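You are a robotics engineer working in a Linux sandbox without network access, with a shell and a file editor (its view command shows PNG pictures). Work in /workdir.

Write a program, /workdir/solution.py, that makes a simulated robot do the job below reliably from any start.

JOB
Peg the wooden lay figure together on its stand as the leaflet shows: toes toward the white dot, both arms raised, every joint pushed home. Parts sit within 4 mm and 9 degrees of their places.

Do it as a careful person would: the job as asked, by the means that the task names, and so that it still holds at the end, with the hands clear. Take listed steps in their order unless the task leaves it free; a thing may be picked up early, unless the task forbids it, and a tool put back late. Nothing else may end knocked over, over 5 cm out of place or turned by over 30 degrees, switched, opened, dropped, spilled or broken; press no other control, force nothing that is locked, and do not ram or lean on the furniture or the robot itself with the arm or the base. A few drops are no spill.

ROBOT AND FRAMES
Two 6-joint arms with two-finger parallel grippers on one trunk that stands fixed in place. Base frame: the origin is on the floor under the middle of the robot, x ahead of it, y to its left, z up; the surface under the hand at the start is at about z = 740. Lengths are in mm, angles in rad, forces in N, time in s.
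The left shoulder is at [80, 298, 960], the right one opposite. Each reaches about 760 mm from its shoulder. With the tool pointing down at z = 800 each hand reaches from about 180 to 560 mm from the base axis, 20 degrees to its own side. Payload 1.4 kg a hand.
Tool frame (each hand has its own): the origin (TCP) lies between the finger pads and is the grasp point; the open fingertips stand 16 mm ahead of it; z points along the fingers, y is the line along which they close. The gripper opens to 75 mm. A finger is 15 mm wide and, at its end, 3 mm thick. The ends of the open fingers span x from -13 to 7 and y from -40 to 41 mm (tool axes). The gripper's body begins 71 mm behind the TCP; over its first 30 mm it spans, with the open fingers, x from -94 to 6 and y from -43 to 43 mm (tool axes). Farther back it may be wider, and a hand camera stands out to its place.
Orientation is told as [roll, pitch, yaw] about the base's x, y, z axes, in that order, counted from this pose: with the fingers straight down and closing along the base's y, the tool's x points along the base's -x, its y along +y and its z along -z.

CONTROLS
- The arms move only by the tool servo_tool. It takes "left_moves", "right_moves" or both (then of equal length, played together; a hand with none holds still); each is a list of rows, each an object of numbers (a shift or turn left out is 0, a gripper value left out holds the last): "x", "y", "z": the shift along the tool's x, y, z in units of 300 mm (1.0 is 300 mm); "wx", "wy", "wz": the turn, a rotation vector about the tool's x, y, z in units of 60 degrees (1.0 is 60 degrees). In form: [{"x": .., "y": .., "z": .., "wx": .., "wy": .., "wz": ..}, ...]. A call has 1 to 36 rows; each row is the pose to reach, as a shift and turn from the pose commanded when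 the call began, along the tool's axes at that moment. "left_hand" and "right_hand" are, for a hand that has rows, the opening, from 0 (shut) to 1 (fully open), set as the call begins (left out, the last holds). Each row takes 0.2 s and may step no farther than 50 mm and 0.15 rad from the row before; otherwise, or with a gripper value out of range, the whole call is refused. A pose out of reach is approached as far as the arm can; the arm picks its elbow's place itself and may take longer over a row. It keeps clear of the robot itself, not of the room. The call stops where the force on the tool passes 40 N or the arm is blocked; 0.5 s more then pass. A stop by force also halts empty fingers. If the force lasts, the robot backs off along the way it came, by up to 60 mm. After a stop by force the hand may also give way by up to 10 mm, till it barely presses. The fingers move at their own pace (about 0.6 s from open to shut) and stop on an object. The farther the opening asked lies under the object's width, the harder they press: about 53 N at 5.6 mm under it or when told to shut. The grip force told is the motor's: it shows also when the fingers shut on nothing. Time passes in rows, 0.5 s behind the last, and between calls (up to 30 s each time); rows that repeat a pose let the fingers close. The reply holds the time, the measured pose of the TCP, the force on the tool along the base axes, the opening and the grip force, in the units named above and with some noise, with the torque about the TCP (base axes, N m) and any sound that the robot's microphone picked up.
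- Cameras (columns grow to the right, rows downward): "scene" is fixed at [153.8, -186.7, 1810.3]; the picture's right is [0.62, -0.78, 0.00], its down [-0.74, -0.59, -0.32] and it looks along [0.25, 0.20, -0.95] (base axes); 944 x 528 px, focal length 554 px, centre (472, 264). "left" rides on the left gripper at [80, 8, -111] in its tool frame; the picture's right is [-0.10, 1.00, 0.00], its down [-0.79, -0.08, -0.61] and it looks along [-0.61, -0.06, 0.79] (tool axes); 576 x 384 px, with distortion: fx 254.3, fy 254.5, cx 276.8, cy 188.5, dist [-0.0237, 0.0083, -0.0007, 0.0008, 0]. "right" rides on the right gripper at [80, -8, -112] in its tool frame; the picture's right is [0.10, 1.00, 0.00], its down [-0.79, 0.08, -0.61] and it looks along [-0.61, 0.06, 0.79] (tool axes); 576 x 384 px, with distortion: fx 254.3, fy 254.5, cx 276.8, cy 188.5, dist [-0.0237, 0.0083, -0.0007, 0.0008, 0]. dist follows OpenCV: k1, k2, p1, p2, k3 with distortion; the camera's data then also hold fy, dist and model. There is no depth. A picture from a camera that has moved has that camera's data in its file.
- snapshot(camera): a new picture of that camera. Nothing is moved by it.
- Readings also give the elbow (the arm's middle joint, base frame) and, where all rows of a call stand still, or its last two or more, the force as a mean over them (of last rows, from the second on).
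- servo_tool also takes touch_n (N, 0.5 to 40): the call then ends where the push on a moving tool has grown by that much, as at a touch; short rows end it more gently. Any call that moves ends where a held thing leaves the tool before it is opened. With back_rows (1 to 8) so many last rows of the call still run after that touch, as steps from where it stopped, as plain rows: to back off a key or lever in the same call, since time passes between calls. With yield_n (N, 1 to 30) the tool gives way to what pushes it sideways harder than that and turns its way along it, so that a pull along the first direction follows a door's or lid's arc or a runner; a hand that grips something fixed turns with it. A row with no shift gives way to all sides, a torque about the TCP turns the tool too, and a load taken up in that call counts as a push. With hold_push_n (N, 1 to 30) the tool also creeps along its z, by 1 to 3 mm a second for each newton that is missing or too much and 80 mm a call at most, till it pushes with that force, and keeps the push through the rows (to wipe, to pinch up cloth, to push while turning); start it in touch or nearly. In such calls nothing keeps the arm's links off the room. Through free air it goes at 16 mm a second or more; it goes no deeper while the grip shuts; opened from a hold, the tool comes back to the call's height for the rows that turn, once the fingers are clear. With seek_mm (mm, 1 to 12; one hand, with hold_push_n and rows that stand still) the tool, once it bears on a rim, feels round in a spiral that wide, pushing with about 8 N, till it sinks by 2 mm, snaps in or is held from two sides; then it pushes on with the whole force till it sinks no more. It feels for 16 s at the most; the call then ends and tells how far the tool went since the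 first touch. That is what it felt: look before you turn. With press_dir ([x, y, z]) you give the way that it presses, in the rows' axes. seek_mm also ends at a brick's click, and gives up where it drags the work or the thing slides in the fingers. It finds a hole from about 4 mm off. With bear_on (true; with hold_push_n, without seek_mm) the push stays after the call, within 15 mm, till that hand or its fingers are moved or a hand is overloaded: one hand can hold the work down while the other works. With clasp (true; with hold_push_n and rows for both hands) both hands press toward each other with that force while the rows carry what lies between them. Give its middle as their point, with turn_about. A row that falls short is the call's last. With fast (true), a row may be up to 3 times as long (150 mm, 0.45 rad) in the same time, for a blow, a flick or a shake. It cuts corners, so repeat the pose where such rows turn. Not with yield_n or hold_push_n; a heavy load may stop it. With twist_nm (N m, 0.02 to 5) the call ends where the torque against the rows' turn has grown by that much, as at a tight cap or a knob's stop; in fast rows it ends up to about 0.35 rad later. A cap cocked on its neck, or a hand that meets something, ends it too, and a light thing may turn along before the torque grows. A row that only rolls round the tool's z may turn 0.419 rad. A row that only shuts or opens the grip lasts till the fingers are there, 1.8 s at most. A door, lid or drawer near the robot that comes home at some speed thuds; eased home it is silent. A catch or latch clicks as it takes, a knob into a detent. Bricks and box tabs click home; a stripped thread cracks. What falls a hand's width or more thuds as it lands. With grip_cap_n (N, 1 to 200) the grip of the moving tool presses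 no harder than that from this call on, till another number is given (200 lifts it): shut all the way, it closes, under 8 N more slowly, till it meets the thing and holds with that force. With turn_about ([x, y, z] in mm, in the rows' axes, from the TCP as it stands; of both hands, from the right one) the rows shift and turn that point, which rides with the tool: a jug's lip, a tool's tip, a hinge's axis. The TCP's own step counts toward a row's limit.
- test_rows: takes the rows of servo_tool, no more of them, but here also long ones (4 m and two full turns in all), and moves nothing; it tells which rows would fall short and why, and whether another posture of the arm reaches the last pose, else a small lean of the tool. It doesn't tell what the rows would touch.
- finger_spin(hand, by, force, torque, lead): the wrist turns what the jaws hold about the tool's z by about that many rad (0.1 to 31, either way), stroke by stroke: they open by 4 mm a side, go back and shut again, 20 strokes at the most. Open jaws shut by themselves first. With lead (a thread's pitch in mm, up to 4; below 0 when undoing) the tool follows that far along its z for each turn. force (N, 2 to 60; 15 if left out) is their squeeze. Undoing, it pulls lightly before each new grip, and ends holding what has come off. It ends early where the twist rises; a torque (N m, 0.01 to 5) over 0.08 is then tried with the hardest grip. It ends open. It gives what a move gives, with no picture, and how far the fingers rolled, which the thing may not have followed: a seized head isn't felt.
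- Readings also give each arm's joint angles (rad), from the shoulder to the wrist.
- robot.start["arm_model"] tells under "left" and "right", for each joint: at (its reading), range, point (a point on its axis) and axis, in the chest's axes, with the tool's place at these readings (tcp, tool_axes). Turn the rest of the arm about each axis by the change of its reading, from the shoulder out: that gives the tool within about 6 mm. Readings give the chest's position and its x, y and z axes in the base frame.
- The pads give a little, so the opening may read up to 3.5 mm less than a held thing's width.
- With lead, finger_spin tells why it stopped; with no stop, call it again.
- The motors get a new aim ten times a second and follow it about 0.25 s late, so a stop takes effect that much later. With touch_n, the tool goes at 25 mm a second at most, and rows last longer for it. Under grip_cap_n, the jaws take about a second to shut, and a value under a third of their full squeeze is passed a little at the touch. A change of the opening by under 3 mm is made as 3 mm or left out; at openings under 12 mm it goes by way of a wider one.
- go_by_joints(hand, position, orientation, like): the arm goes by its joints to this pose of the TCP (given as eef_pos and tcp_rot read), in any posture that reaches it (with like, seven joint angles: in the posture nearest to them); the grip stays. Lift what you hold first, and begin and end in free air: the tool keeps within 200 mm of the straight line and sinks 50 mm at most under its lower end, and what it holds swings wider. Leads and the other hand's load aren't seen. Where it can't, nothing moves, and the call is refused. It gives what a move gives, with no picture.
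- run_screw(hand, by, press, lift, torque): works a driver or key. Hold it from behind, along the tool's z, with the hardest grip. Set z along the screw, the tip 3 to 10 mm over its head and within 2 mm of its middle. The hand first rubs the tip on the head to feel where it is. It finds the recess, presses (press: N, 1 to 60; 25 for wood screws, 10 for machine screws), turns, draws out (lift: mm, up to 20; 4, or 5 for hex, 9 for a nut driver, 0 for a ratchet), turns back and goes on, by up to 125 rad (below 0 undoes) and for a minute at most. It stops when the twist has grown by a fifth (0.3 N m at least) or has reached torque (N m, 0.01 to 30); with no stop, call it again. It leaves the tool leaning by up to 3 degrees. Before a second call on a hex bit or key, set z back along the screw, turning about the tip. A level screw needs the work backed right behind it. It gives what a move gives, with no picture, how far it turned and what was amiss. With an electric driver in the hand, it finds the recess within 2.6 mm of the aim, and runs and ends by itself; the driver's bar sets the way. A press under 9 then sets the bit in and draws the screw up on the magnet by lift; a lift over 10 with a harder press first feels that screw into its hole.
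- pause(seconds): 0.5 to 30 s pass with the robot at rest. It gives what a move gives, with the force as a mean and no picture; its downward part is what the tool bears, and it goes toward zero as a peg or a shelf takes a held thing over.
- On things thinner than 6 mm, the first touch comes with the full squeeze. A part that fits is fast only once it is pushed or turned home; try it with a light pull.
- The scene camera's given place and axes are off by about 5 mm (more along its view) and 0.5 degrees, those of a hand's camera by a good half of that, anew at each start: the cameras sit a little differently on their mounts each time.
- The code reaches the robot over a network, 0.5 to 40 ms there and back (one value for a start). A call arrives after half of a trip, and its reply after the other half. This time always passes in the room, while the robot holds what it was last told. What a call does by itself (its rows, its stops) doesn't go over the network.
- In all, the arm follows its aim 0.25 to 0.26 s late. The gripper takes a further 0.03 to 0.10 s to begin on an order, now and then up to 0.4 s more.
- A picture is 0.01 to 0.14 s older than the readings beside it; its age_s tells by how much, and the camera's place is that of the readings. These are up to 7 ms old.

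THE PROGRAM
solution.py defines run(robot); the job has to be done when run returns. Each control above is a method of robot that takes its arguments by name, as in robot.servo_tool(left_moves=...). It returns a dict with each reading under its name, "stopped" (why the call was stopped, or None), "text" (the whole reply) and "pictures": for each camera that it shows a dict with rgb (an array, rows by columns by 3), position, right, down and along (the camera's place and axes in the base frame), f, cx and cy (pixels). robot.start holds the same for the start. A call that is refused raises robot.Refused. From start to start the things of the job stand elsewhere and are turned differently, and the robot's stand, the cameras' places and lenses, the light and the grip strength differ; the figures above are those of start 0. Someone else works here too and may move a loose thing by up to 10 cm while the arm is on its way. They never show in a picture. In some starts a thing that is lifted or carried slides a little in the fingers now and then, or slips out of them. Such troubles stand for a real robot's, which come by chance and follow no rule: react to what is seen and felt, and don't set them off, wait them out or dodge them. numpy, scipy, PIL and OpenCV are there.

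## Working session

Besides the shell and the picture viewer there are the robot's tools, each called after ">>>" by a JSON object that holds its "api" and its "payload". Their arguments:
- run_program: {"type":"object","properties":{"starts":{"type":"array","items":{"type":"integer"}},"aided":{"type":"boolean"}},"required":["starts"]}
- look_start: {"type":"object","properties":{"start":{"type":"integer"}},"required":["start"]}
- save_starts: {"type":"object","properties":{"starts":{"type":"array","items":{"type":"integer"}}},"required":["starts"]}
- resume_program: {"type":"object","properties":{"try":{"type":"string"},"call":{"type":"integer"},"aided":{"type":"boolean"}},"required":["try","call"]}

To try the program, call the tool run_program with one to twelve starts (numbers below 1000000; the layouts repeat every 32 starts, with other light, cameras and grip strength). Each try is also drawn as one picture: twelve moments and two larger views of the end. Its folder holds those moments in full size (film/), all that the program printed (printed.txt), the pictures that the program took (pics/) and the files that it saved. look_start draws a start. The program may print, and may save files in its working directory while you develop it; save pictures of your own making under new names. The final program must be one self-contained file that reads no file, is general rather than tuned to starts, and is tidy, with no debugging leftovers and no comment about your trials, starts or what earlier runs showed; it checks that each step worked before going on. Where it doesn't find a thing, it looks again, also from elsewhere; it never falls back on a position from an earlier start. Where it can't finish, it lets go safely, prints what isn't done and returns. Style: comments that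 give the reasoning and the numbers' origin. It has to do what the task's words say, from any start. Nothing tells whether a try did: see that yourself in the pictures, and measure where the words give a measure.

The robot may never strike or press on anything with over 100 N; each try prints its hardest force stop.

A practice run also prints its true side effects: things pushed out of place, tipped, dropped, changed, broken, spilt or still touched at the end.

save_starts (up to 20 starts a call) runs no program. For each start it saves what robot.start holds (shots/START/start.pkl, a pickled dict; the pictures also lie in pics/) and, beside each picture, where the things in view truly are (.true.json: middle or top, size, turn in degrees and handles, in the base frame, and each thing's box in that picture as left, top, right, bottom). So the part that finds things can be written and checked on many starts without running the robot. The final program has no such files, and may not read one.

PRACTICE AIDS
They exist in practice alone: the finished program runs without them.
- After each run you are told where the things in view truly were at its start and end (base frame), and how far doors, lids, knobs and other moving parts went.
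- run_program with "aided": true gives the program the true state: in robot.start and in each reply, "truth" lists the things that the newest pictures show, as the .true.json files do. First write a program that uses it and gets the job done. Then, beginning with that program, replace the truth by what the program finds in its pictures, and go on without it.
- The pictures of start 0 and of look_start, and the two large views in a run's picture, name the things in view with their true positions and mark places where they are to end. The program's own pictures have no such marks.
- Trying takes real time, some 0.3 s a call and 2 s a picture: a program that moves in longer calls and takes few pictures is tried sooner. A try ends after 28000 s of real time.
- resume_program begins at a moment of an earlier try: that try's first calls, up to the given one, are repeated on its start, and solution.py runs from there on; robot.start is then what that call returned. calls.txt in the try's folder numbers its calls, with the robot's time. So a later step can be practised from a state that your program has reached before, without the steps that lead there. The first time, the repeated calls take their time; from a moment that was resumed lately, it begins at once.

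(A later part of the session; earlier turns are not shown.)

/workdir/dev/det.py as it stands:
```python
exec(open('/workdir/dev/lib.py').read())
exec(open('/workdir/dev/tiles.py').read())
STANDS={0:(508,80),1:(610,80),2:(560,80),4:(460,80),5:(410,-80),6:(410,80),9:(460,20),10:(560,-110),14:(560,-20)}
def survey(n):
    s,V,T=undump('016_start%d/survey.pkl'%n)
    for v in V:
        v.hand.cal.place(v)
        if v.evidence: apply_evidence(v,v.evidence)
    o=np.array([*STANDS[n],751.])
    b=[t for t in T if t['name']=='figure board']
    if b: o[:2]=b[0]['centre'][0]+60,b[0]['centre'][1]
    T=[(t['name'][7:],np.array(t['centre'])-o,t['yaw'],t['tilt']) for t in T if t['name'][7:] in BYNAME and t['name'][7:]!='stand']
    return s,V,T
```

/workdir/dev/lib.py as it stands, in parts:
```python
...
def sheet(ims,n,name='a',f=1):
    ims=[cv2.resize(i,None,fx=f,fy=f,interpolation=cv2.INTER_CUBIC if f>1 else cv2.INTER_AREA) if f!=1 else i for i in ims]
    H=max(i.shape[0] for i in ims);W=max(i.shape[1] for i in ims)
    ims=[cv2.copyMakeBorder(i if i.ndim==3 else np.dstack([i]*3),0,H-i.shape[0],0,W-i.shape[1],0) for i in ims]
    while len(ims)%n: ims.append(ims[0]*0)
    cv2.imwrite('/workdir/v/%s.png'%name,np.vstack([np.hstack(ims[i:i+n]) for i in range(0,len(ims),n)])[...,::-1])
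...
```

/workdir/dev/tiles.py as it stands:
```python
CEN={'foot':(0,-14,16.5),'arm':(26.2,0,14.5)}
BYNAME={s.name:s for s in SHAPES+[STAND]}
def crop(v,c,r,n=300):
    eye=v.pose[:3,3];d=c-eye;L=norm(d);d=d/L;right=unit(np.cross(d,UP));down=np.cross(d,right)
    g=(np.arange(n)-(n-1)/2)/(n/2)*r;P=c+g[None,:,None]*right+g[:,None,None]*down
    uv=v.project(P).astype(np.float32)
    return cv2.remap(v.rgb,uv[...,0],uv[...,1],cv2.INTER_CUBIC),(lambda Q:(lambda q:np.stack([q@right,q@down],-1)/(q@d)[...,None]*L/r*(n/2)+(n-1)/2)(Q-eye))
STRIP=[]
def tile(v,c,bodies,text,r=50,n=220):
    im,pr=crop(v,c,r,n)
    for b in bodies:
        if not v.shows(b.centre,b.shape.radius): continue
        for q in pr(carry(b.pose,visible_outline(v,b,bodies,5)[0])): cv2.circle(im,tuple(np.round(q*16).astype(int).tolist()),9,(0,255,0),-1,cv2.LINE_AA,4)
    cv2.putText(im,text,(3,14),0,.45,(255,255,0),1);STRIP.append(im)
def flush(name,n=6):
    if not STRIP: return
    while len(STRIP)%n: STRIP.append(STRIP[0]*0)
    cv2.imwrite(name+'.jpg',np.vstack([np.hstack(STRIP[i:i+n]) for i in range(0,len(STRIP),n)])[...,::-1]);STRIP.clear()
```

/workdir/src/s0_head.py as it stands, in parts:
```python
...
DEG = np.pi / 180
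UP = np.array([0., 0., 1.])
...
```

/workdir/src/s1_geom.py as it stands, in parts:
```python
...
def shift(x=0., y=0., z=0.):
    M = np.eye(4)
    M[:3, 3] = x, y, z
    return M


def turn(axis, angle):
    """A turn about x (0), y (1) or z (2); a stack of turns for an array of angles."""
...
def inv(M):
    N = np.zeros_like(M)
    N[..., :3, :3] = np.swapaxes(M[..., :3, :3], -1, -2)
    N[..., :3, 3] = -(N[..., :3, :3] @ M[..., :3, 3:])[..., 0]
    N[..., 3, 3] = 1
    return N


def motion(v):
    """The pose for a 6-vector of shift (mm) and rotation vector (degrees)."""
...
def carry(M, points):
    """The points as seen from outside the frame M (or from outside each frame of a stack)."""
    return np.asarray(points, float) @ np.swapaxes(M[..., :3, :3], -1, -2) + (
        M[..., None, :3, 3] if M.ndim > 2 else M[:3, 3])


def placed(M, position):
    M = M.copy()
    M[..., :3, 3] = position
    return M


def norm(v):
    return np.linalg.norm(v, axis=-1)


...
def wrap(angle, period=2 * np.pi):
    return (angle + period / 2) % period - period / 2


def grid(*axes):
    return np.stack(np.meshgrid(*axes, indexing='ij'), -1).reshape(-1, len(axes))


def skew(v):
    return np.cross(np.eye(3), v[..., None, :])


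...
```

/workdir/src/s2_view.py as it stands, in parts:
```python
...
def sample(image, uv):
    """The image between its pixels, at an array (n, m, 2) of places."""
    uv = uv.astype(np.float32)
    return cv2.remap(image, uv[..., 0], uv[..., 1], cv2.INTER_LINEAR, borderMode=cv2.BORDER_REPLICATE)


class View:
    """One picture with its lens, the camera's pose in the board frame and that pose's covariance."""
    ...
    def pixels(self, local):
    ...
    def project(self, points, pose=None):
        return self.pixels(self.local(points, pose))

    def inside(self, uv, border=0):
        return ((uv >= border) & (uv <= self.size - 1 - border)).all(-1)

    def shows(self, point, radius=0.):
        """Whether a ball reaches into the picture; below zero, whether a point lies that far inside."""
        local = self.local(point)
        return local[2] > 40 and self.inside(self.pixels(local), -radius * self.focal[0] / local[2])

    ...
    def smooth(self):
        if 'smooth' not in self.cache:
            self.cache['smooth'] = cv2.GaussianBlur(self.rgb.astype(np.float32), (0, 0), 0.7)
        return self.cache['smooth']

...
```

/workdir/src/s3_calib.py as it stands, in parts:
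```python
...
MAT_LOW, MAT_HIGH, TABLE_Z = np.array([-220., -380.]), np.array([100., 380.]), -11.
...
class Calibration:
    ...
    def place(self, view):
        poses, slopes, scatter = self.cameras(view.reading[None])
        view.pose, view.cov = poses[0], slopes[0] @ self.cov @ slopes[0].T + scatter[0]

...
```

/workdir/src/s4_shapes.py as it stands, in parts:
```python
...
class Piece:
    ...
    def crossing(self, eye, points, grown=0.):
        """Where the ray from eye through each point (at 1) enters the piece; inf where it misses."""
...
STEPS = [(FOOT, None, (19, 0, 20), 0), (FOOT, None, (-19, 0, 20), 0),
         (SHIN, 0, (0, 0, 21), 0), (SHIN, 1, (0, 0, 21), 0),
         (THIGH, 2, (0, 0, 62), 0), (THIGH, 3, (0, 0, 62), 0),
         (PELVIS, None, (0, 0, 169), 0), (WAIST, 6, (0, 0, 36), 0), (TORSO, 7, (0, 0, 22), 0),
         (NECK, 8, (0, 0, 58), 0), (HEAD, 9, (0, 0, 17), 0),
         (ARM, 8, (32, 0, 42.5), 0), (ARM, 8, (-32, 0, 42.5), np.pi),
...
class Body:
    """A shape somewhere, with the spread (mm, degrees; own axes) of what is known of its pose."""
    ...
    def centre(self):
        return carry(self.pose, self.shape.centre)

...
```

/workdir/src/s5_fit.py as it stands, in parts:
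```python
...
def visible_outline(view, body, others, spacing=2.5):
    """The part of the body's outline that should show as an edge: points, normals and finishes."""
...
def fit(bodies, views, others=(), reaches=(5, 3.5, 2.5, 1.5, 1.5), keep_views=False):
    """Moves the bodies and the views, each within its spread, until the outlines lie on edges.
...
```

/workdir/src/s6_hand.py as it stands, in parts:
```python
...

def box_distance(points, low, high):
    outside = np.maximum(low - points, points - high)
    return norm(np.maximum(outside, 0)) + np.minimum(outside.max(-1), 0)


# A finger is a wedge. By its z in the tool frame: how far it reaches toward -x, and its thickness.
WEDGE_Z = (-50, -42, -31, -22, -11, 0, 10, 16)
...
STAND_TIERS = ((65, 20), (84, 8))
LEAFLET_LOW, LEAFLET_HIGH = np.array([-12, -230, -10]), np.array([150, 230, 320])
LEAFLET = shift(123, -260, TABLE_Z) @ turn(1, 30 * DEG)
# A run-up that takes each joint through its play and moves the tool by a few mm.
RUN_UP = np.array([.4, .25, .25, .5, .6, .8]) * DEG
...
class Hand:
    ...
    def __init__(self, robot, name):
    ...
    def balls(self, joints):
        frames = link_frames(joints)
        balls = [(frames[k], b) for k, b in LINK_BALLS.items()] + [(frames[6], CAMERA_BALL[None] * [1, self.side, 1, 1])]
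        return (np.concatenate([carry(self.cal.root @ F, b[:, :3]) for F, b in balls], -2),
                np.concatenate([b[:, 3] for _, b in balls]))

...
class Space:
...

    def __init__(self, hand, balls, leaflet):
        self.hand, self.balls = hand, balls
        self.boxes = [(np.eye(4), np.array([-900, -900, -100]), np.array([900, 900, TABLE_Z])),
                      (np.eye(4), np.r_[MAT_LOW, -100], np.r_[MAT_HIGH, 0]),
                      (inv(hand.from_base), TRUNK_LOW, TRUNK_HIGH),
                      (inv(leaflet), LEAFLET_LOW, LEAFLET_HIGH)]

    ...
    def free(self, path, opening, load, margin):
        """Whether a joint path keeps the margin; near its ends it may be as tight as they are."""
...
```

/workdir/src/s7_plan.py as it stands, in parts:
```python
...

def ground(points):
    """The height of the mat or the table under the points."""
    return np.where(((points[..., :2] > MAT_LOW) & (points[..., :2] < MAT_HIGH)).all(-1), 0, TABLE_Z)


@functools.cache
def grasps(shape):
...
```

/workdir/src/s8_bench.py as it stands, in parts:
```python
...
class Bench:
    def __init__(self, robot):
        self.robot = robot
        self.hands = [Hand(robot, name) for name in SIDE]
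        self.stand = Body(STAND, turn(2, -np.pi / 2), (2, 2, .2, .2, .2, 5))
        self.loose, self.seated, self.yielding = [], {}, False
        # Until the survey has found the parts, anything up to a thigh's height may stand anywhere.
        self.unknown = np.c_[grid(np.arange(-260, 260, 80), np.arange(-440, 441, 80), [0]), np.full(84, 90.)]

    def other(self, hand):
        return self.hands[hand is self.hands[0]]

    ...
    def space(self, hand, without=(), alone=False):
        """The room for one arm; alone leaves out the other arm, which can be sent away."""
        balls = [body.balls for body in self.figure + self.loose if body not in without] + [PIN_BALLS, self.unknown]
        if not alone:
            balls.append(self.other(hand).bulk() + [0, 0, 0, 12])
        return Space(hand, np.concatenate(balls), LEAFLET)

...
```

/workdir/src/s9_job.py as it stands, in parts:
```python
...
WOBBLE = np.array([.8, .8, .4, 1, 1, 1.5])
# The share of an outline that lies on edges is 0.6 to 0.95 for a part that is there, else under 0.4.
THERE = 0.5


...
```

View /workdir/v/a.png

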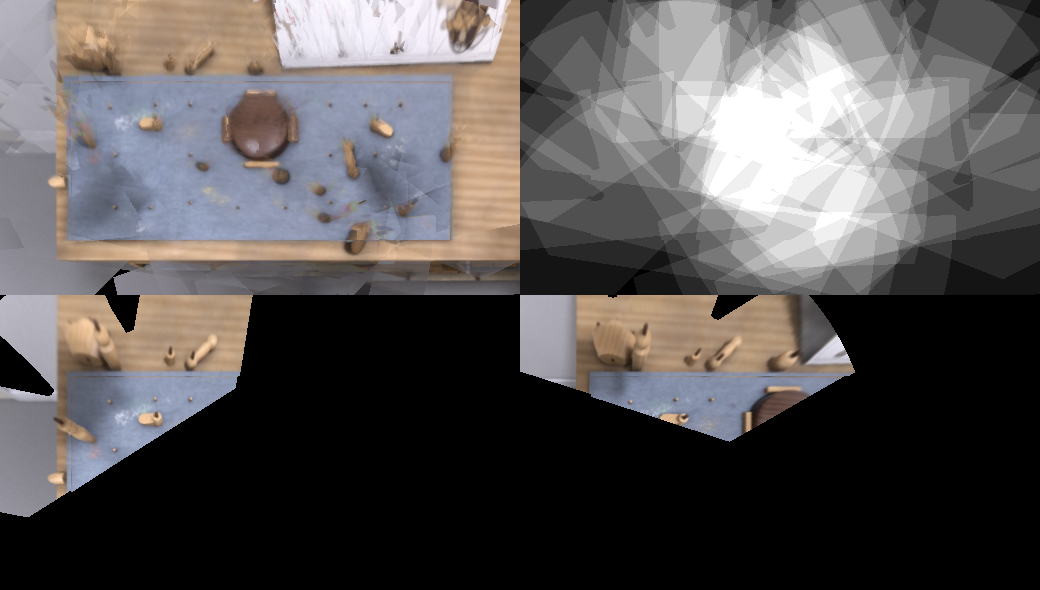

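```bash
cd /workdir; python3 - <<'E'
s=open('src/s7_plan.py').read()
g='''def ground(points):
    """The height of the mat or the table under the points."""
    return np.where(((points[..., :2] > MAT_LOW) & (points[..., :2] < MAT_HIGH)).all(-1), 0, TABLE_Z)


'''
assert g in s
open('src/s7_plan.py','w').write(s.replace(g,''))
s=open('src/s6_hand.py').read()
b='''def box_distance(points, low, high):
    outside = np.maximum(low - points, points - high)
    return norm(np.maximum(outside, 0)) + np.minimum(outside.max(-1), 0)


'''
assert b in s
open('src/s6_hand.py','w').write(s.replace(b,''))
s=open('src/s1_geom.py').read()
s=s.replace("def skew(v):",b+"def skew(v):")
open('src/s1_geom.py','w').write(s)
E
cat > src/s5s_search.py <<'E'
# ---------------------------------------------------------------------------------------------
# Searching for parts: likely spots on the ground, then every shape and pose at each spot
# ---------------------------------------------------------------------------------------------

# Outlines are stored for 400 directions of sight (10 degrees apart), edges for 16 directions.
SIGHTS = Rotation.from_euler('yz', np.c_[np.arccos(np.linspace(-.9975, .9975, 400)), np.arange(400) * 2.39996]).as_matrix()
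EDGE_WAYS = np.c_[np.cos(np.arange(16) * np.pi / 8), np.sin(np.arange(16) * np.pi / 8)]
# What an outline point scores where the picture can't tell.
UNSEEN = 0.3


def off_mat(points):
    """How far the points lie outside the mat's edge; below zero they lie on it."""
    return box_distance(points[..., :2], MAT_LOW, MAT_HIGH)


def ground(points):
    """The height of the mat or the table under the points."""
    return np.where(off_mat(points) < 0, 0, TABLE_Z)


def jaw_mask(view):
    """The pixels that a gripper covers."""
    mask = np.zeros(view.rgb.shape[:2], np.uint8)
    for body in view.screens:
        for piece in body.shape.pieces:
            local = view.local(carry(body.pose, piece.corners))
            if (local[:, 2] > 15).sum() > 2:
                uv = np.clip(view.pixels(local[local[:, 2] > 15]), -3000, 3000)
                cv2.fillConvexPoly(mask, cv2.convexHull(uv.astype(np.int32)), 1)
    return mask > 0


def edge_maps(view):
    """For each outward direction: how well (0 to 255) a pixel does as the outline of something wooden."""
    if 'edges' not in view.cache:
        image, warm = view.smooth, view.warmth
        gain = np.sqrt(80 / (image.mean(2, keepdims=True) + 10))
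        dx, dy = (cv2.Sobel(image, cv2.CV_32F, *order, scale=1 / 8) * gain for order in ((1, 0), (0, 1)))
        dx, dy = (np.dstack([d.mean(2), 2 * (d - d.mean(2, keepdims=True))]) for d in (dx, dy))
        xx, xy, yy = (dx * dx).sum(2), (dx * dy).sum(2), (dy * dy).sum(2)
        strength = np.clip((np.sqrt(xx + yy) - 2) / 6, 0, 1) / (xx + yy + 1e-3) ** 5
        hidden, maps = jaw_mask(view), []
        for c, s in EDGE_WAYS.astype(np.float32):
            inner, outer = (np.roll(warm, (round(k * s), round(k * c)), (0, 1)) for k in (2, -2))
            wooden = np.clip(inner / 0.06, 0, 1) * np.clip((inner - outer + 0.12) / 0.06, 0, 1)
            edges = (255 * wooden * strength * (c * c * xx + 2 * c * s * xy + s * s * yy) ** 5).astype(np.uint8)
            wide = cv2.dilate(edges, np.ones((3, 3), np.uint8))
            maps.append(np.pad(np.where(hidden, np.uint8(255 * UNSEEN), cv2.blur(wide, (3, 3))), 1,
                               constant_values=255 * UNSEEN))
        view.cache['edges'] = np.array(maps)
    return view.cache['edges']


@functools.cache
def template(shape, k):
    """32 points of the shape's outline and their normals, as seen along one of the SIGHTS."""
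    right, down, along = SIGHTS[k].T
    view = View(dict(rgb=np.zeros((400, 400, 0)), f=600, cx=200, cy=200, right=right, down=down, along=along,
                     position=shape.centre - 250 * along))
    points, normals, _ = visible_outline(view, Body(shape, np.eye(4)), [], 4)
    return np.c_[points, normals @ [right, down]][np.linspace(0, len(points) - 1, 32).round().astype(int)]


def scores(shape, poses, shifts, views):
    """How well (0 to 1) the outline lies on edges, for each pose moved by each shift."""
    found = []
    for view in views:
        local = inv(view.pose) @ poses
        centres = carry(local, shape.centre[None])[:, 0]
        sights = (np.einsum('nji,nj->ni', local[:, :3, :3], centres) @ SIGHTS[:, :, 2].T).argmax(1)
        outlines = np.array([template(shape, k) for k in sights])
        points = carry(local, outlines[..., :3])
        uv = view.pixels(points)
        normals = view.pixels(points + outlines[..., 3:] @ np.swapaxes(local[:, :3, :3], 1, 2)) - uv
        ways = np.round(np.arctan2(normals[..., 1], normals[..., 0]) * 8 / np.pi).astype(int) % 16
        middle = centres.mean(0)
        moved = view.pixels(middle + shifts @ view.pose[:3, :3]) - view.pixels(middle) + 1.5
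        u, v = (np.clip(uv[:, None, :, i] + moved[:, None, i], 0, view.size[i] + 1).astype(np.int32) for i in (0, 1))
        found.append(edge_maps(view)[ways[:, None], v, u].mean(2) / 255)
    # Another part may hide this one in some pictures.
    return np.sort(found, 0)[len(found) // 4:].mean(0)


def best_of(shape, poses, shifts, views):
    table = scores(shape, poses, shifts, views)
    k, j = np.unravel_index(table.argmax(), table.shape)
    return table[k, j], shift(*shifts[j]) @ poses[k]


def scatter_search(body, views, spread, rounds=3):
    """Tries random poses around the body's, ever closer to the best: a wider catch than fit() has."""
    random, middle = np.random.default_rng(0), shift(*body.shape.centre)
    for scale in 0.55 ** np.arange(rounds):
        turns, shifts = random.normal(size=(120, 6)) * spread * scale, random.normal(size=(100, 3)) * spread[:3] * scale
        turns[0] = turns[:, :3] = shifts[0] = 0
        score, body.pose = best_of(body.shape, body.pose @ middle @ motion(turns) @ inv(middle), shifts, views)
    return score


def likely_spots(views):
    """Places (and how striking they are) where the ground looks unlike its surroundings in most views."""
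    xs, ys = np.arange(-290, 271, 2.), np.arange(-520, 521, 2.)
    plane = grid(xs, ys, [0.]).reshape(len(xs), len(ys), 3)
    plane[..., 2] = ground(plane)
    edge, odd = off_mat(plane), []
    for view in views:
        eye, uv = view.pose[:3, 3], view.project(plane)
        seen = view.inside(uv, 2) & (view.local(plane)[..., 2] > 30) & (norm(plane - eye) < 520)
        seen &= sample(cv2.dilate(jaw_mask(view).astype(np.uint8), np.ones((7, 7), np.uint8)), uv) == 0
        table = seen & (edge > 3) & (off_mat(eye + (plane - eye) * eye[2] / (eye[2] - TABLE_Z)) > 3)
        light = np.log(sample(view.smooth, uv).mean(2) + 10)
        # On the table a part shows by its shading: by a fifth or more, where the grain has a twentieth.
        weight = table.astype(np.float32)
        around = cv2.GaussianBlur(light * weight, (0, 0), 7) / (cv2.GaussianBlur(weight, (0, 0), 7) + 1e-6)
        unlike = np.where(table, abs(light - around) / 0.2, (sample(view.warmth, uv) + 0.02) / 0.15)
        weight = (table | seen & (edge < -3)).astype(np.float32)
        unlike = cv2.GaussianBlur(np.clip(unlike, 0, 1) * weight, (0, 0), 2.5) / (cv2.GaussianBlur(weight, (0, 0), 2.5) + .1)
        odd.append(np.where(seen, unlike, np.inf))
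    count = np.isfinite(odd).sum(0)
    odd = np.take_along_axis(np.sort(odd, 0), count[None] // 3, 0)[0]
    odd = np.where(count > 1, odd, 0).astype(np.float32)
    peaks = (odd >= cv2.dilate(odd, np.ones((9, 9), np.uint8))) & (odd > 0.25)
    order = np.argsort(-odd[peaks])
    return plane[peaks][order], odd[peaks][order]


@functools.cache
def resting_poses(shape):
    """Every way of standing or lying on level ground, with yaws so close that no end is 3 mm off."""
    poses = []
    for rest in shape.rests:
        period = 2 * np.pi if rest[2, 2] < 0.9 else shape.period
        count = int(np.ceil(period * shape.radius / 7)) or 1
        poses.append(turn(2, np.arange(count) * period / count) @ rest)
    return np.concatenate(poses)


def nearest_views(views, point, count):
    near = [view for view in views if view.shows(point, -8) and not any(
        np.isfinite(piece.crossing(carry(inv(body.pose), view.pose[:3, 3]), carry(inv(body.pose), point[None])))[0]
        for body in view.screens for piece in body.shape.pieces)]
    return sorted(near, key=lambda view: norm(view.pose[:3, 3] - point))[:count]


def identify(spot, shapes, views, others):
    """The part that best explains the pictures at a spot, or None."""
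    views = nearest_views(views, spot + 15 * UP, 6)
    if len(views) < 2:
        return None
    guesses = []
    for shape in shapes:
        steps = np.arange(-5, 6) * 3.
        steps = steps[abs(steps) < 4 + 0.3 * shape.radius]
        poses = shift(*spot[:2]) @ resting_poses(shape)
        stances = [shift(z=spot[2]) @ poses]
        if abs(off_mat(spot)) < shape.radius:
            # It may rest on either level, or lean on the mat's edge with its outer end on the table.
            rim = spot[:2] - np.clip(spot[:2], MAT_LOW + 45, MAT_HIGH - 45)
            axis = np.cross(UP, np.sign(np.r_[rim, 0]) * (abs(np.r_[rim, 0]) == abs(rim).max()))
            stances = [poses, shift(z=TABLE_Z) @ poses] + [
                shift(*spot[:2], -3) @ motion(np.r_[0, 0, 0, lean * axis]) @ resting_poses(shape) for lean in (15,)]
        guesses.append(best_of(shape, np.concatenate(stances), grid(steps, steps, [0]), views) + (shape,))
    best = None
    for score, pose, shape in sorted(guesses, key=lambda guess: -guess[0])[:3]:
        if score > 0.3:
            body = Body(shape, pose, (3, 3, 3, 4, 4, 10))
            body.score = scatter_search(body, views, np.array([3, 3, 1.5, 5, 5, 8.]))
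            fit([body], views, others)
            body.merit = (body.support - 0.4) * np.sqrt(body.points)
            if best is None or body.merit > best.merit:
                best = body
    return best


E
cat > dev/t7.py <<'E'
exec(open('/workdir/dev/det.py').read())
for n in map(int,sys.argv[1:]):
    s,V,T=survey(n);t=time.time();S,w=likely_spots(V);t1=time.time()-t
    keep=(norm(S[:,:2])>86);S,w=S[keep],w[keep]
    D=cdist(np.array([x[1][:2] for x in T]),S[:,:2])
    print(n,len(S),'%.1fs'%t1,' '.join('%s:%.0f/%.2f/#%d'%(x[0][:5],D[i].min(),w[D[i].argmin()],D[i].argmin()) for i,x in enumerate(T) if D[i].min()>6 or w[D[i].argmin()]<.8))
E
python3 dev/t7.py 1 2 4 5 6 9 10 14
```

```text
1 172 1.0s foot:8/0.71/#86 shin:21/0.81/#44 shin:5/0.51/#123 thigh:26/0.87/#10 thigh:15/0.83/#35 pelvi:6/0.61/#104 waist:1/0.78/#52 torso:29/0.89/#1 neck:4/0.71/#90 head:10/0.88/#5 arm:8/0.74/#73 arm:24/0.87/#9 forea:6/0.57/#111 forea:11/0.73/#80 hand:9/0.57/#112
2 143 1.0s foot:7/0.90/#1 foot:12/0.89/#2 shin:14/0.75/#43 shin:4/0.55/#84 thigh:20/0.73/#52 thigh:8/0.78/#27 pelvi:13/0.90/#0 waist:2/0.68/#65 torso:13/0.54/#85 neck:5/0.80/#21 head:11/0.81/#18 arm:4/0.74/#46 arm:6/0.84/#12 forea:7/0.67/#67 forea:6/0.66/#71 hand:7/0.87/#6
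4 142 0.9s foot:8/0.88/#9 shin:8/0.79/#44 shin:9/0.69/#72 thigh:16/0.88/#7 thigh:9/0.70/#71 torso:9/0.91/#0 neck:5/0.76/#55 head:14/0.85/#18 arm:22/0.81/#39 arm:22/0.86/#15 forea:10/0.63/#78 forea:9/0.76/#57 hand:4/0.80/#42
5 151 0.9s foot:11/0.77/#67 shin:14/0.64/#98 shin:36/0.72/#79 thigh:18/0.84/#33 thigh:22/0.78/#64 waist:13/0.83/#37 neck:13/0.76/#72 head:18/0.84/#31 arm:16/0.85/#27 arm:16/0.77/#69 forea:8/0.83/#38 forea:11/0.55/#106 hand:9/0.83/#36
6 170 1.1s foot:11/0.88/#10 foot:6/0.88/#11 shin:14/0.78/#53 shin:6/0.66/#96 thigh:8/0.75/#70 thigh:16/0.81/#39 torso:8/0.89/#2 neck:5/0.74/#76 head:12/0.90/#1 arm:21/0.81/#38 arm:17/0.86/#25 forea:14/0.70/#84 forea:1/0.54/#117 hand:4/0.77/#62
9 147 1.0s foot:22/0.70/#63 foot:3/0.77/#45 shin:9/0.85/#22 shin:13/0.60/#86 thigh:10/0.69/#67 thigh:36/0.79/#39 waist:5/0.75/#53 torso:20/0.84/#25 neck:7/0.75/#52 head:24/0.79/#35 arm:20/0.64/#79 arm:16/0.72/#62 forea:16/0.53/#101 forea:12/0.42/#121 hand:15/0.63/#83 hand:15/0.62/#84
10 141 0.9s foot:14/0.81/#29 foot:16/0.83/#17 shin:7/0.54/#94 shin:11/0.54/#96 thigh:16/0.87/#8 thigh:15/0.88/#5 pelvi:9/0.69/#69 waist:8/0.81/#28 torso:31/0.90/#0 neck:14/0.71/#63 head:12/0.88/#4 arm:14/0.75/#53 arm:24/0.78/#41 forea:11/0.58/#89 forea:5/0.73/#55 hand:16/0.73/#57
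14 146 1.0s foot:21/0.69/#66 foot:11/0.82/#26 shin:12/0.43/#103 shin:5/0.59/#83 thigh:11/0.77/#42 thigh:7/0.81/#28 pelvi:14/0.70/#64 torso:35/0.79/#35 neck:5/0.52/#94 head:9/0.88/#2 arm:6/0.57/#87 arm:17/0.81/#29 forea:9/0.49/#98 forea:9/0.66/#69 hand:2/0.41/#107
```

```bash
cd /workdir; cat > dev/t8.py <<'E'
exec(open('/workdir/dev/det.py').read())
src=open('/workdir/src/s5s_search.py').read().replace("    peaks = (odd","    globals()['ODD']=odd\n    peaks = (odd");exec(src)
ims=[]
for n in map(int,sys.argv[1:]):
    s,V,T=survey(n);S,w=likely_spots(V);im=np.dstack([(ODD*255).clip(0,255).astype(np.uint8)]*3).copy()
    px=lambda p:(int((p[1]+520)/2),int((p[0]+290)/2))
    for x in T: cv2.circle(im,px(x[1]),12,(0,255,0),1)
    for p in S: cv2.circle(im,px(p),1,(255,0,0),-1)
    ims.append(im[::-1,::-1])
sheet(ims,2)
E
rm -f v/a.png; python3 dev/t8.py 1 2 9 14
```

```text
(no output)
```

View /workdir/v/a.png

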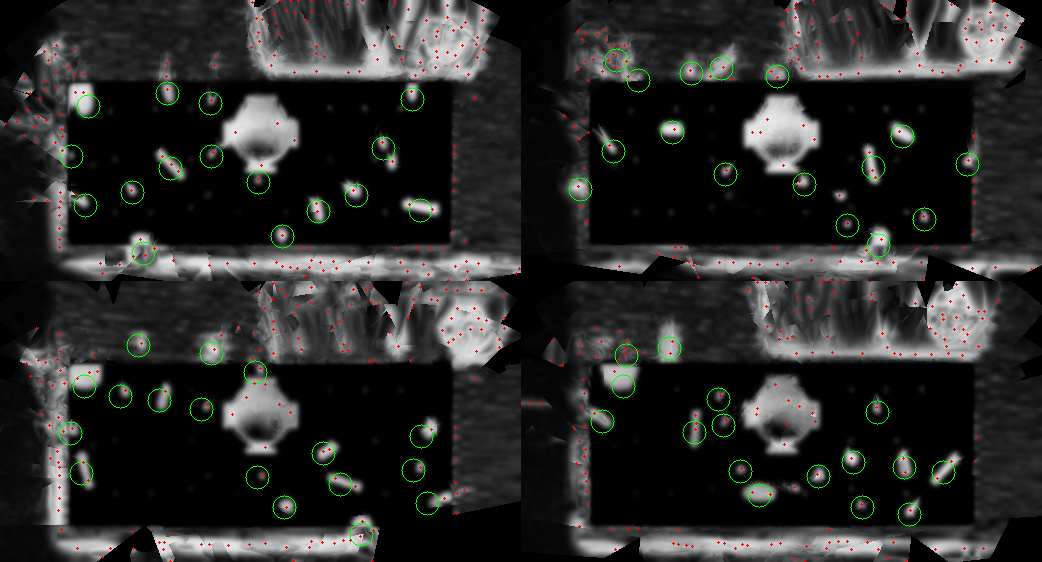

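```bash
cd /workdir; cat > dev/t9.py <<'E'
exec(open('/workdir/dev/det.py').read())
ims=[]
for n in (1,2,4,5,6,9,10,14):
    s,V,T=survey(n)
    zs,ys=np.arange(360,-40,-2.5),np.arange(360,-360,-2.5)
    P=grid([0.],zs,ys)[:,[0,2,1]].reshape(len(zs),len(ys),3);P=carry(LEAFLET,P.reshape(-1,3)).reshape(P.shape)
    O=[]
    for v in V:
        uv=v.project(P);ok=v.inside(uv,2)&(v.local(P)[...,2]>30)&(sample(jaw_mask(v).astype(np.uint8),uv)==0)
        O.append(np.where(ok[...,None],sample(v.smooth,uv),np.nan))
    im=np.nan_to_num(np.nanmedian(O,0)).astype(np.uint8).copy();cv2.rectangle(im,(52,16),(236,144),(255,0,0),1);cv2.putText(im,str(n),(3,14),0,.5,(255,255,0),1);ims.append(im)
sheet(ims,4)
E
rm -f v/a.png; python3 dev/t9.py 2>/dev/null
```

```text
(no output)
```

View /workdir/v/a.png

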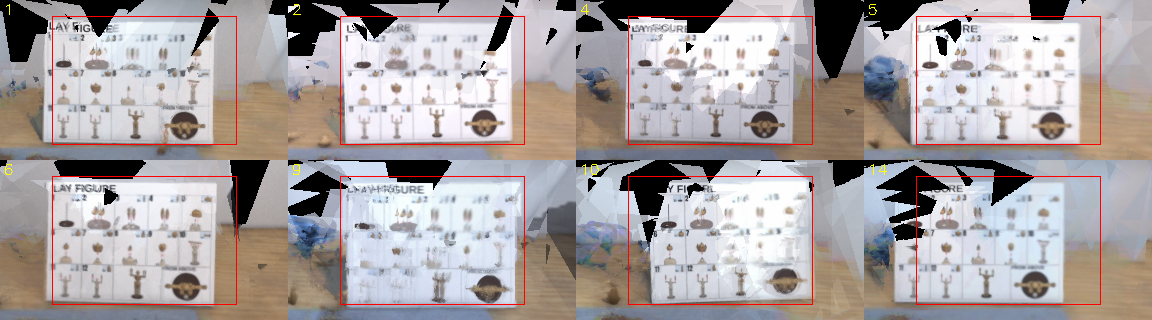

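```bash
cd /workdir; python3 - <<'E'
s=open('src/s6_hand.py').read()
s=s.replace("""LEAFLET_LOW, LEAFLET_HIGH = np.array([-12, -230, -10]), np.array([150, 230, 320])
LEAFLET = shift(123, -260, TABLE_Z) @ turn(1, 30 * DEG)
""","")
s=s.replace("    def __init__(self, hand, balls, leaflet):","    def __init__(self, hand, balls, leaflet):")
s=s.replace("(inv(leaflet), LEAFLET_LOW, LEAFLET_HIGH)]","leaflet]")
open('src/s6_hand.py','w').write(s)
s=open('src/s8_bench.py').read()
s=s.replace("LEAFLET)","self.leaflet)")
s=s.replace("        self.loose, self.seated, self.yielding = [], {}, False\n","        self.loose, self.seated, self.yielding = [], {}, False\n        self.leaflet = leaflet_box(LEAFLET, 15, 110)\n")
open('src/s8_bench.py','w').write(s)
s=open('src/s5s_search.py').read()
a=s.index("def likely_spots(views):")
s=s[:a]+'''def find_leaflet(views):
    """The leaflet's pose, by the step from white to not white along its lower and side edges."""
    rim = np.array([(0, y, 0, 0, 0, 1) for y in range(-195, 196, 30)] +
                   [(0, s * 210, z, 0, -s, 0) for z in range(10, 130, 15) for s in (1, -1)])
    points = np.r_[rim[:, :3] + 3 * rim[:, 3:], rim[:, :3] - 3 * rim[:, 3:]]
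    whites = [np.where(jaw_mask(view), np.nan, np.log(view.smooth.min(2) + 10)) for view in views]
    best = np.zeros(3)
    for steps in ((6, 8, 2.5), (1.5, 1, .5)):
        options = best + grid(range(-4, 5), range(-14, 15), range(-3, 4)) * steps
        poses = placed(turn(2, options[:, 2] * DEG), LEAFLET[:3, 3] + options * [1, 1, 0]) @ placed(LEAFLET, 0)
        merit = 0
        for view, white in zip(views, whites):
            uv = view.project(carry(poses, points))
            inner, outer = np.split(np.where(view.inside(uv), sample(white, uv), np.nan), 2, 1)
            merit = merit + np.nansum(np.clip(inner - outer, -.5, .5), 1)
        best = options[merit.argmax()]
    return poses[merit.argmax()]


def leaflet_box(pose, front=4, side=4):
    """The room that the leaflet and its prop take, with a margin: a frame and two corners in it."""
    return inv(pose), np.array([-front, -210 - side, -10]), np.array([150, 210 + side, 300 + front])


def likely_spots(views):
    """Places, 3 mm apart, where the ground looks unlike its surroundings in most pictures."""
    xs, ys = np.arange(-290, 271, 3.), np.arange(-520, 521, 3.)
    plane = grid(xs, ys, [0.]).reshape(len(xs), len(ys), 3)
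    plane[..., 2] = ground(plane)
    edge, odd = off_mat(plane), []

    def blur(values, where, mm):
        return cv2.GaussianBlur(values * where, (0, 0), mm / 3) / (cv2.GaussianBlur(where * 1., (0, 0), mm / 3) + 1e-3)

    for view in views:
        eye, uv = view.pose[:3, 3], view.project(plane)
        seen = view.inside(uv, 2) & (view.local(plane)[..., 2] > 30) & (norm(plane - eye) < 520)
        seen &= sample(cv2.dilate(jaw_mask(view).astype(np.uint8), np.ones((7, 7), np.uint8)), uv) == 0
        table = seen & (edge > 3) & (off_mat(eye + (plane - eye) * eye[2] / (eye[2] - TABLE_Z)) > 3)
        # On the mat a part shows by its colour, on the table by its shading, which the grain lacks.
        light = np.log(sample(view.smooth, uv).mean(2) + 10)
        unlike = np.where(table, abs(light - blur(light, table, 14)) / 0.2, (sample(view.warmth, uv) + 0.02) / 0.15)
        odd.append(np.where(seen, blur(np.clip(unlike, 0, 1), table | seen & (edge < -3), 5), np.inf))
    count = np.isfinite(odd).sum(0)
    odd = np.take_along_axis(np.sort(odd, 0), count[None] // 3, 0)[0]
    return plane[cv2.dilate(((count > 1) & (odd > 0.25)).astype(np.uint8), np.ones((5, 5), np.uint8)) > 0]


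@functools.cache
def resting_poses(shape, lying):
    """The ways of standing (and lying) on level ground, with yaws so close that no end is 3.5 mm off."""
    poses = []
    for rest in shape.rests if lying else shape.rests[:1]:
        period = 2 * np.pi if rest[2, 2] < 0.9 else shape.period
        count = int(np.ceil(period * shape.radius / 7)) or 1
        poses.append(turn(2, np.arange(count) * period / count) @ rest)
    return np.concatenate(poses)


def nearest_views(views, point, count):
    """The closest pictures that show a point."""
    near = [view for view in views if view.shows(point, -12) and
            not jaw_mask(view)[tuple(view.project(point)[::-1].astype(int))]]
    return sorted(near, key=lambda view: norm(view.pose[:3, 3] - point))[:count]


def guesses(shapes, spots, views, lying):
    """For each shape and each 36 mm square of spots, the best pose there as (score, body)."""
    squares = np.unique(spots[:, :2] // 36, axis=0, return_inverse=True)[1].ravel()
    for square in np.unique(squares):
        some = spots[squares == square]
        middle = some.mean(0)
        near = nearest_views(views, middle + 15 * UP, 5)
        for shape in shapes if len(near) > 1 else ():
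            poses = resting_poses(shape, lying)
            stances = [(poses, some)]
            # A part on the mat's edge leans, with its outer end down on the table.
            brink = some[(off_mat(some) > -3) & (off_mat(some) < shape.radius)]
            if lying and len(brink) and shape.radius > 26:
                outward = np.r_[middle[:2] - np.clip(middle[:2], MAT_LOW + 60, MAT_HIGH - 60), 0]
                outward = np.sign(outward) * (abs(outward) == abs(outward).max())
                stances.append((motion(np.r_[0, 0, 0, 17 * np.cross(UP, outward)]) @ poses,
                                np.c_[brink[:, :2], -np.tan(17 * DEG) * off_mat(brink)]))
            for poses, places in stances:
                score, pose = best_of(shape, shift(*middle) @ poses, places - middle, near)
                if score > 0.33:
                    yield score, Body(shape, pose)


def overlap(a, b):
    return (cdist(a.balls[:, :3], b.balls[:, :3]) < a.balls[:, 3:] + b.balls[:, 3] - 5).any()


def find_parts(wanted, views, known, spots):
    """Looks for the wanted shapes (as often as each is listed) at the spots that known bodies leave free.

    Standing parts come first, since they are quickly tried; a doubtful one waits for the second round,
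    in which lying parts compete with it."""
    wanted, found = list(wanted), []
    for lying, enough in ((False, 0.68), (True, THERE)):
        for body in known + found:
            spots = spots[(cdist(spots[:, :2], body.balls[:, :2]) > body.balls[:, 3] + 4).all(1)]
        if not wanted or not len(spots):
            break
        queue = sorted(guesses(list(dict.fromkeys(wanted)), spots, views, lying), key=lambda guess: -guess[0])
        for _ in range(40):
            queue = [(score, body) for score, body in queue if body.shape in wanted and
                     not any(norm(body.centre - other.centre) < 80 and overlap(body, other) for other in known + found)]
            if not queue:
                break
            rivals = [guess for guess in queue if guess[0] > 0.8 * queue[0][0] and
                      norm(guess[1].centre - queue[0][1].centre) < 25][:3]
            queue = [guess for guess in queue if guess not in rivals]
            for _, body in rivals:
                near = nearest_views(views, body.centre, 6)
                if near:
                    scatter_search(body, near, np.array([2, 2, 1.5, 4, 4, 6.]) * (1 + lying / 2))
                body.spread = np.array([2, 2, 2, 3, 3, 8.])
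                fit([body], near, known + found, (3.5, 2.5, 1.5, 1.5))
            best = max((body for _, body in rivals), key=lambda body: (body.support - 0.4) * np.sqrt(body.points))
            if best.support > enough and not any(overlap(best, other) for other in known + found):
                found.append(best)
                wanted.remove(best.shape)
    return found


'''
s=s.replace("""UNSEEN = 0.3
""","""UNSEEN = 0.3
# The share of an outline that lies on edges is 0.6 to 0.95 for a part that is there, else under 0.4.
THERE = 0.5
# The leaflet is an A3 sheet that leans back; the middle of its lower edge lies near this place.
LEAFLET = shift(123, -240, TABLE_Z) @ turn(1, 30 * DEG)
""")
s=s.replace('''    mask = np.zeros(view.rgb.shape[:2], np.uint8)
    for body in view.screens:
        for piece in body.shape.pieces:
            local = view.local(carry(body.pose, piece.corners))
            if (local[:, 2] > 15).sum() > 2:
                uv = np.clip(view.pixels(local[local[:, 2] > 15]), -3000, 3000)
                cv2.fillConvexPoly(mask, cv2.convexHull(uv.astype(np.int32)), 1)
    return mask > 0
''','''    if 'jaws' not in view.cache:
        mask = np.zeros(view.rgb.shape[:2], np.uint8)
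        for local in (view.local(carry(body.pose, piece.corners)) for body in view.screens for piece in body.shape.pieces):
            if (local[:, 2] > 15).sum() > 2:
                uv = np.clip(view.pixels(local[local[:, 2] > 15]), -3000, 3000)
                cv2.fillConvexPoly(mask, cv2.convexHull(uv.astype(np.int32)), 1)
        view.cache['jaws'] = mask > 0
    return view.cache['jaws']
''')
s=s.replace('''        middle = centres.mean(0)
        moved = view.pixels(middle + shifts @ view.pose[:3, :3]) - view.pixels(middle) + 1.5
        u, v = (np.clip(uv[:, None, :, i] + moved[:, None, i], 0, view.size[i] + 1).astype(np.int32) for i in (0, 1))
        found.append(edge_maps(view)[ways[:, None], v, u].mean(2) / 255)
''','''        # The maps have a frame of one pixel, which stands for all that lies outside the picture.
        flow = np.dstack([view.flow(points.reshape(-1, 3)) @ view.pose[:3, :3].T, uv.reshape(-1, 2) + 1.5])
        moves = np.c_[shifts, np.ones(len(shifts))].T.astype(np.float32)
        u, v = (np.clip(flow[:, i].astype(np.float32) @ moves, 0, view.size[i] + 1).astype(np.int32) for i in (0, 1))
        maps = edge_maps(view)
        hits = maps.take((ways.reshape(-1, 1).astype(np.int32) * maps.shape[1] + v) * maps.shape[2] + u)
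        found.append(hits.reshape(len(poses), 32, -1).sum(1, np.uint16) / (32 * 255))
''')
open('src/s5s_search.py','w').write(s)
s=open('src/s9_job.py').read()
s=s.replace("""# The share of an outline that lies on edges is 0.6 to 0.95 for a part that is there, else under 0.4.
THERE = 0.5
""","")
open('src/s9_job.py','w').write(s)
E
cat > dev/t7.py <<'E'
exec(open('/workdir/dev/det.py').read())
for n in map(int,sys.argv[1:]):
    s,V,T=survey(n);t=time.time();L=find_leaflet(V);S=likely_spots(V);M,lo,hi=leaflet_box(L)
    S=S[(norm(S[:,:2])>70)&(box_distance(carry(M,S+[0,0,15]),lo,hi)>4)];t1=time.time()-t
    F=find_parts([x[0] for x in STEPS],V,[s.stand],S)
    print(n,len(S),'%.1f %.1fs'%(t1,time.time()-t),L[:2,3],'yaw %.1f'%(np.arctan2(-L[0,1],L[1,1])/DEG),'found',len(F))
    off=np.median([min((x[1]-b.centre for x in T),key=norm) for b in F],0);out=[]
    for b in F:
        x=min(T,key=lambda x:norm(x[1]-off-b.centre));e=x[1]-off-b.centre;ya=np.arctan2(b.pose[1,0],b.pose[0,0])/DEG
        ey=wrap(ya-x[2],b.shape.period/DEG) if b.shape.period and x[3]<30 else 0
        if x[0]!=b.shape.name or norm(e)>2 or abs(ey)>3 or abs(b.tilt/DEG-x[3])>3 or b.support<.7: out.append('%s%s s%.2f e%.1f y%.0f t%.0f/%d'%(b.shape.name[:5],'' if x[0]==b.shape.name else '(%s)'%x[0],b.support,norm(e),ey,b.tilt/DEG,x[3]))
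    print('    ',off,'; '.join(out));print('     missed',[(x[0],x[1].tolist(),x[3]) for x in T if min(norm(x[1]-off-b.centre) for b in F)>6],flush=True)
E
(python3 dev/t7.py 1 2 4 5 > /tmp/a.txt 2>&1 & python3 dev/t7.py 6 9 10 14 > /tmp/b.txt 2>&1; wait); cat /tmp/a.txt /tmp/b.txt
```

```text
1 18552 1.1 11.8s [ 126. -218.] yaw -1.0 found 17
     [-2.12 -0.07  0.6 ] hand(forearm) s0.97 e44.0 y29 t2/0; waist s0.87 e0.5 y-8 t0/0
     missed []
2 16136 1.2 24.4s [ 129. -253.] yaw 1.5 found 17
     [-2.02 -0.03  0.76] hand(shin) s0.98 e58.8 y34 t1/0; neck s0.78 e0.2 y0 t3/0; hand s0.82 e3.3 y0 t110/97; arm s0.67 e0.6 y-1 t1/0; waist s0.60 e0.3 y34 t1/0
     missed []
4 13988 1.0 10.0s [ 132. -228.] yaw -1.5 found 17
     [-2.13 -0.05  0.58] hand(head) s0.97 e65.8 y72 t1/0; waist s0.96 e0.6 y-10 t1/0; forea s0.72 e0.7 y0 t4/0; hand s0.68 e3.4 y0 t110/97
     missed []
5 14941 1.0 10.9s [ 121.5 -224. ] yaw -0.0 found 17
     [-2.13  9.89  0.93] waist s0.96 e0.5 y5 t2/0; hand(foot) s0.97 e67.6 y38 t1/0; torso s0.69 e1.5 y0 t82/85
     missed []
6 14788 1.4 14.7s [ 126. -221.] yaw -2.0 found 17
     [-2.11 -0.02  0.71] hand(foot) s0.95 e113.8 y43 t3/0
     missed []
9 15645 1.2 10.0s [ 111. -251.] yaw -0.0 found 17
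     [-2.05  9.92  0.93] head s0.94 e0.7 y0 t4/0; waist s0.90 e0.2 y5 t0/0
     missed []
10 16862 1.1 9.6s [ 135. -300.] yaw 3.0 found 17
     [ -2.06 -10.13   0.76] hand(forearm) s0.93 e34.5 y18 t2/0
     missed []
14 16423 1.1 12.9s [ 129. -188.] yaw -1.0 found 17
     [-2.11 -0.11  0.85] waist s0.90 e0.5 y9 t1/0; hand(waist ball) s0.94 e53.7 y76 t1/0; foot s0.84 e2.0 y-1 t7/0; thigh s0.69 e3.6 y0 t94/86; hand(head) s0.58 e113.4 y26 t95/0
     missed [('hand', [122.0, 311.0, 7.0], 0)]
```

```bash
cd /workdir; sed -i 's/5:(410,-80)/5:(410,-90)/; s/9:(460,20)/9:(460,10)/; s/10:(560,-110)/10:(560,-100)/' dev/det.py; sed -i 's/    b=\[t for t in T if/    o[0]-=2;b=[t for t in T if/' dev/det.py
cat > dev/t10.py <<'E'
exec(open('/workdir/dev/det.py').read())
for n,places in ((14,[(139,224,2),(124,311,7)]),(2,[(-106,402,-5),(152,331,8)]),(4,[(135,306,-5)])):
    s,V,T=survey(n);S=likely_spots(V)
    S=S[cdist(S[:,:2],np.array(places)[:,:2]).min(1)<80]
    F=find_parts([x[0] for x in STEPS],V,[s.stand],S)
    for p in np.array(places,float):
        near=nearest_views(V,p,6)
        for k in range(6):
            if k<len(near): tile(near[k],p,F,'%d %.0f'%(n,norm(near[k].pose[:3,3]-p)),55,200)
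            else: STRIP.append(STRIP[0]*0)
flush('/workdir/v/a')
E
python3 dev/t10.py
```

```text
(no output)
```

View /workdir/v/a.jpg

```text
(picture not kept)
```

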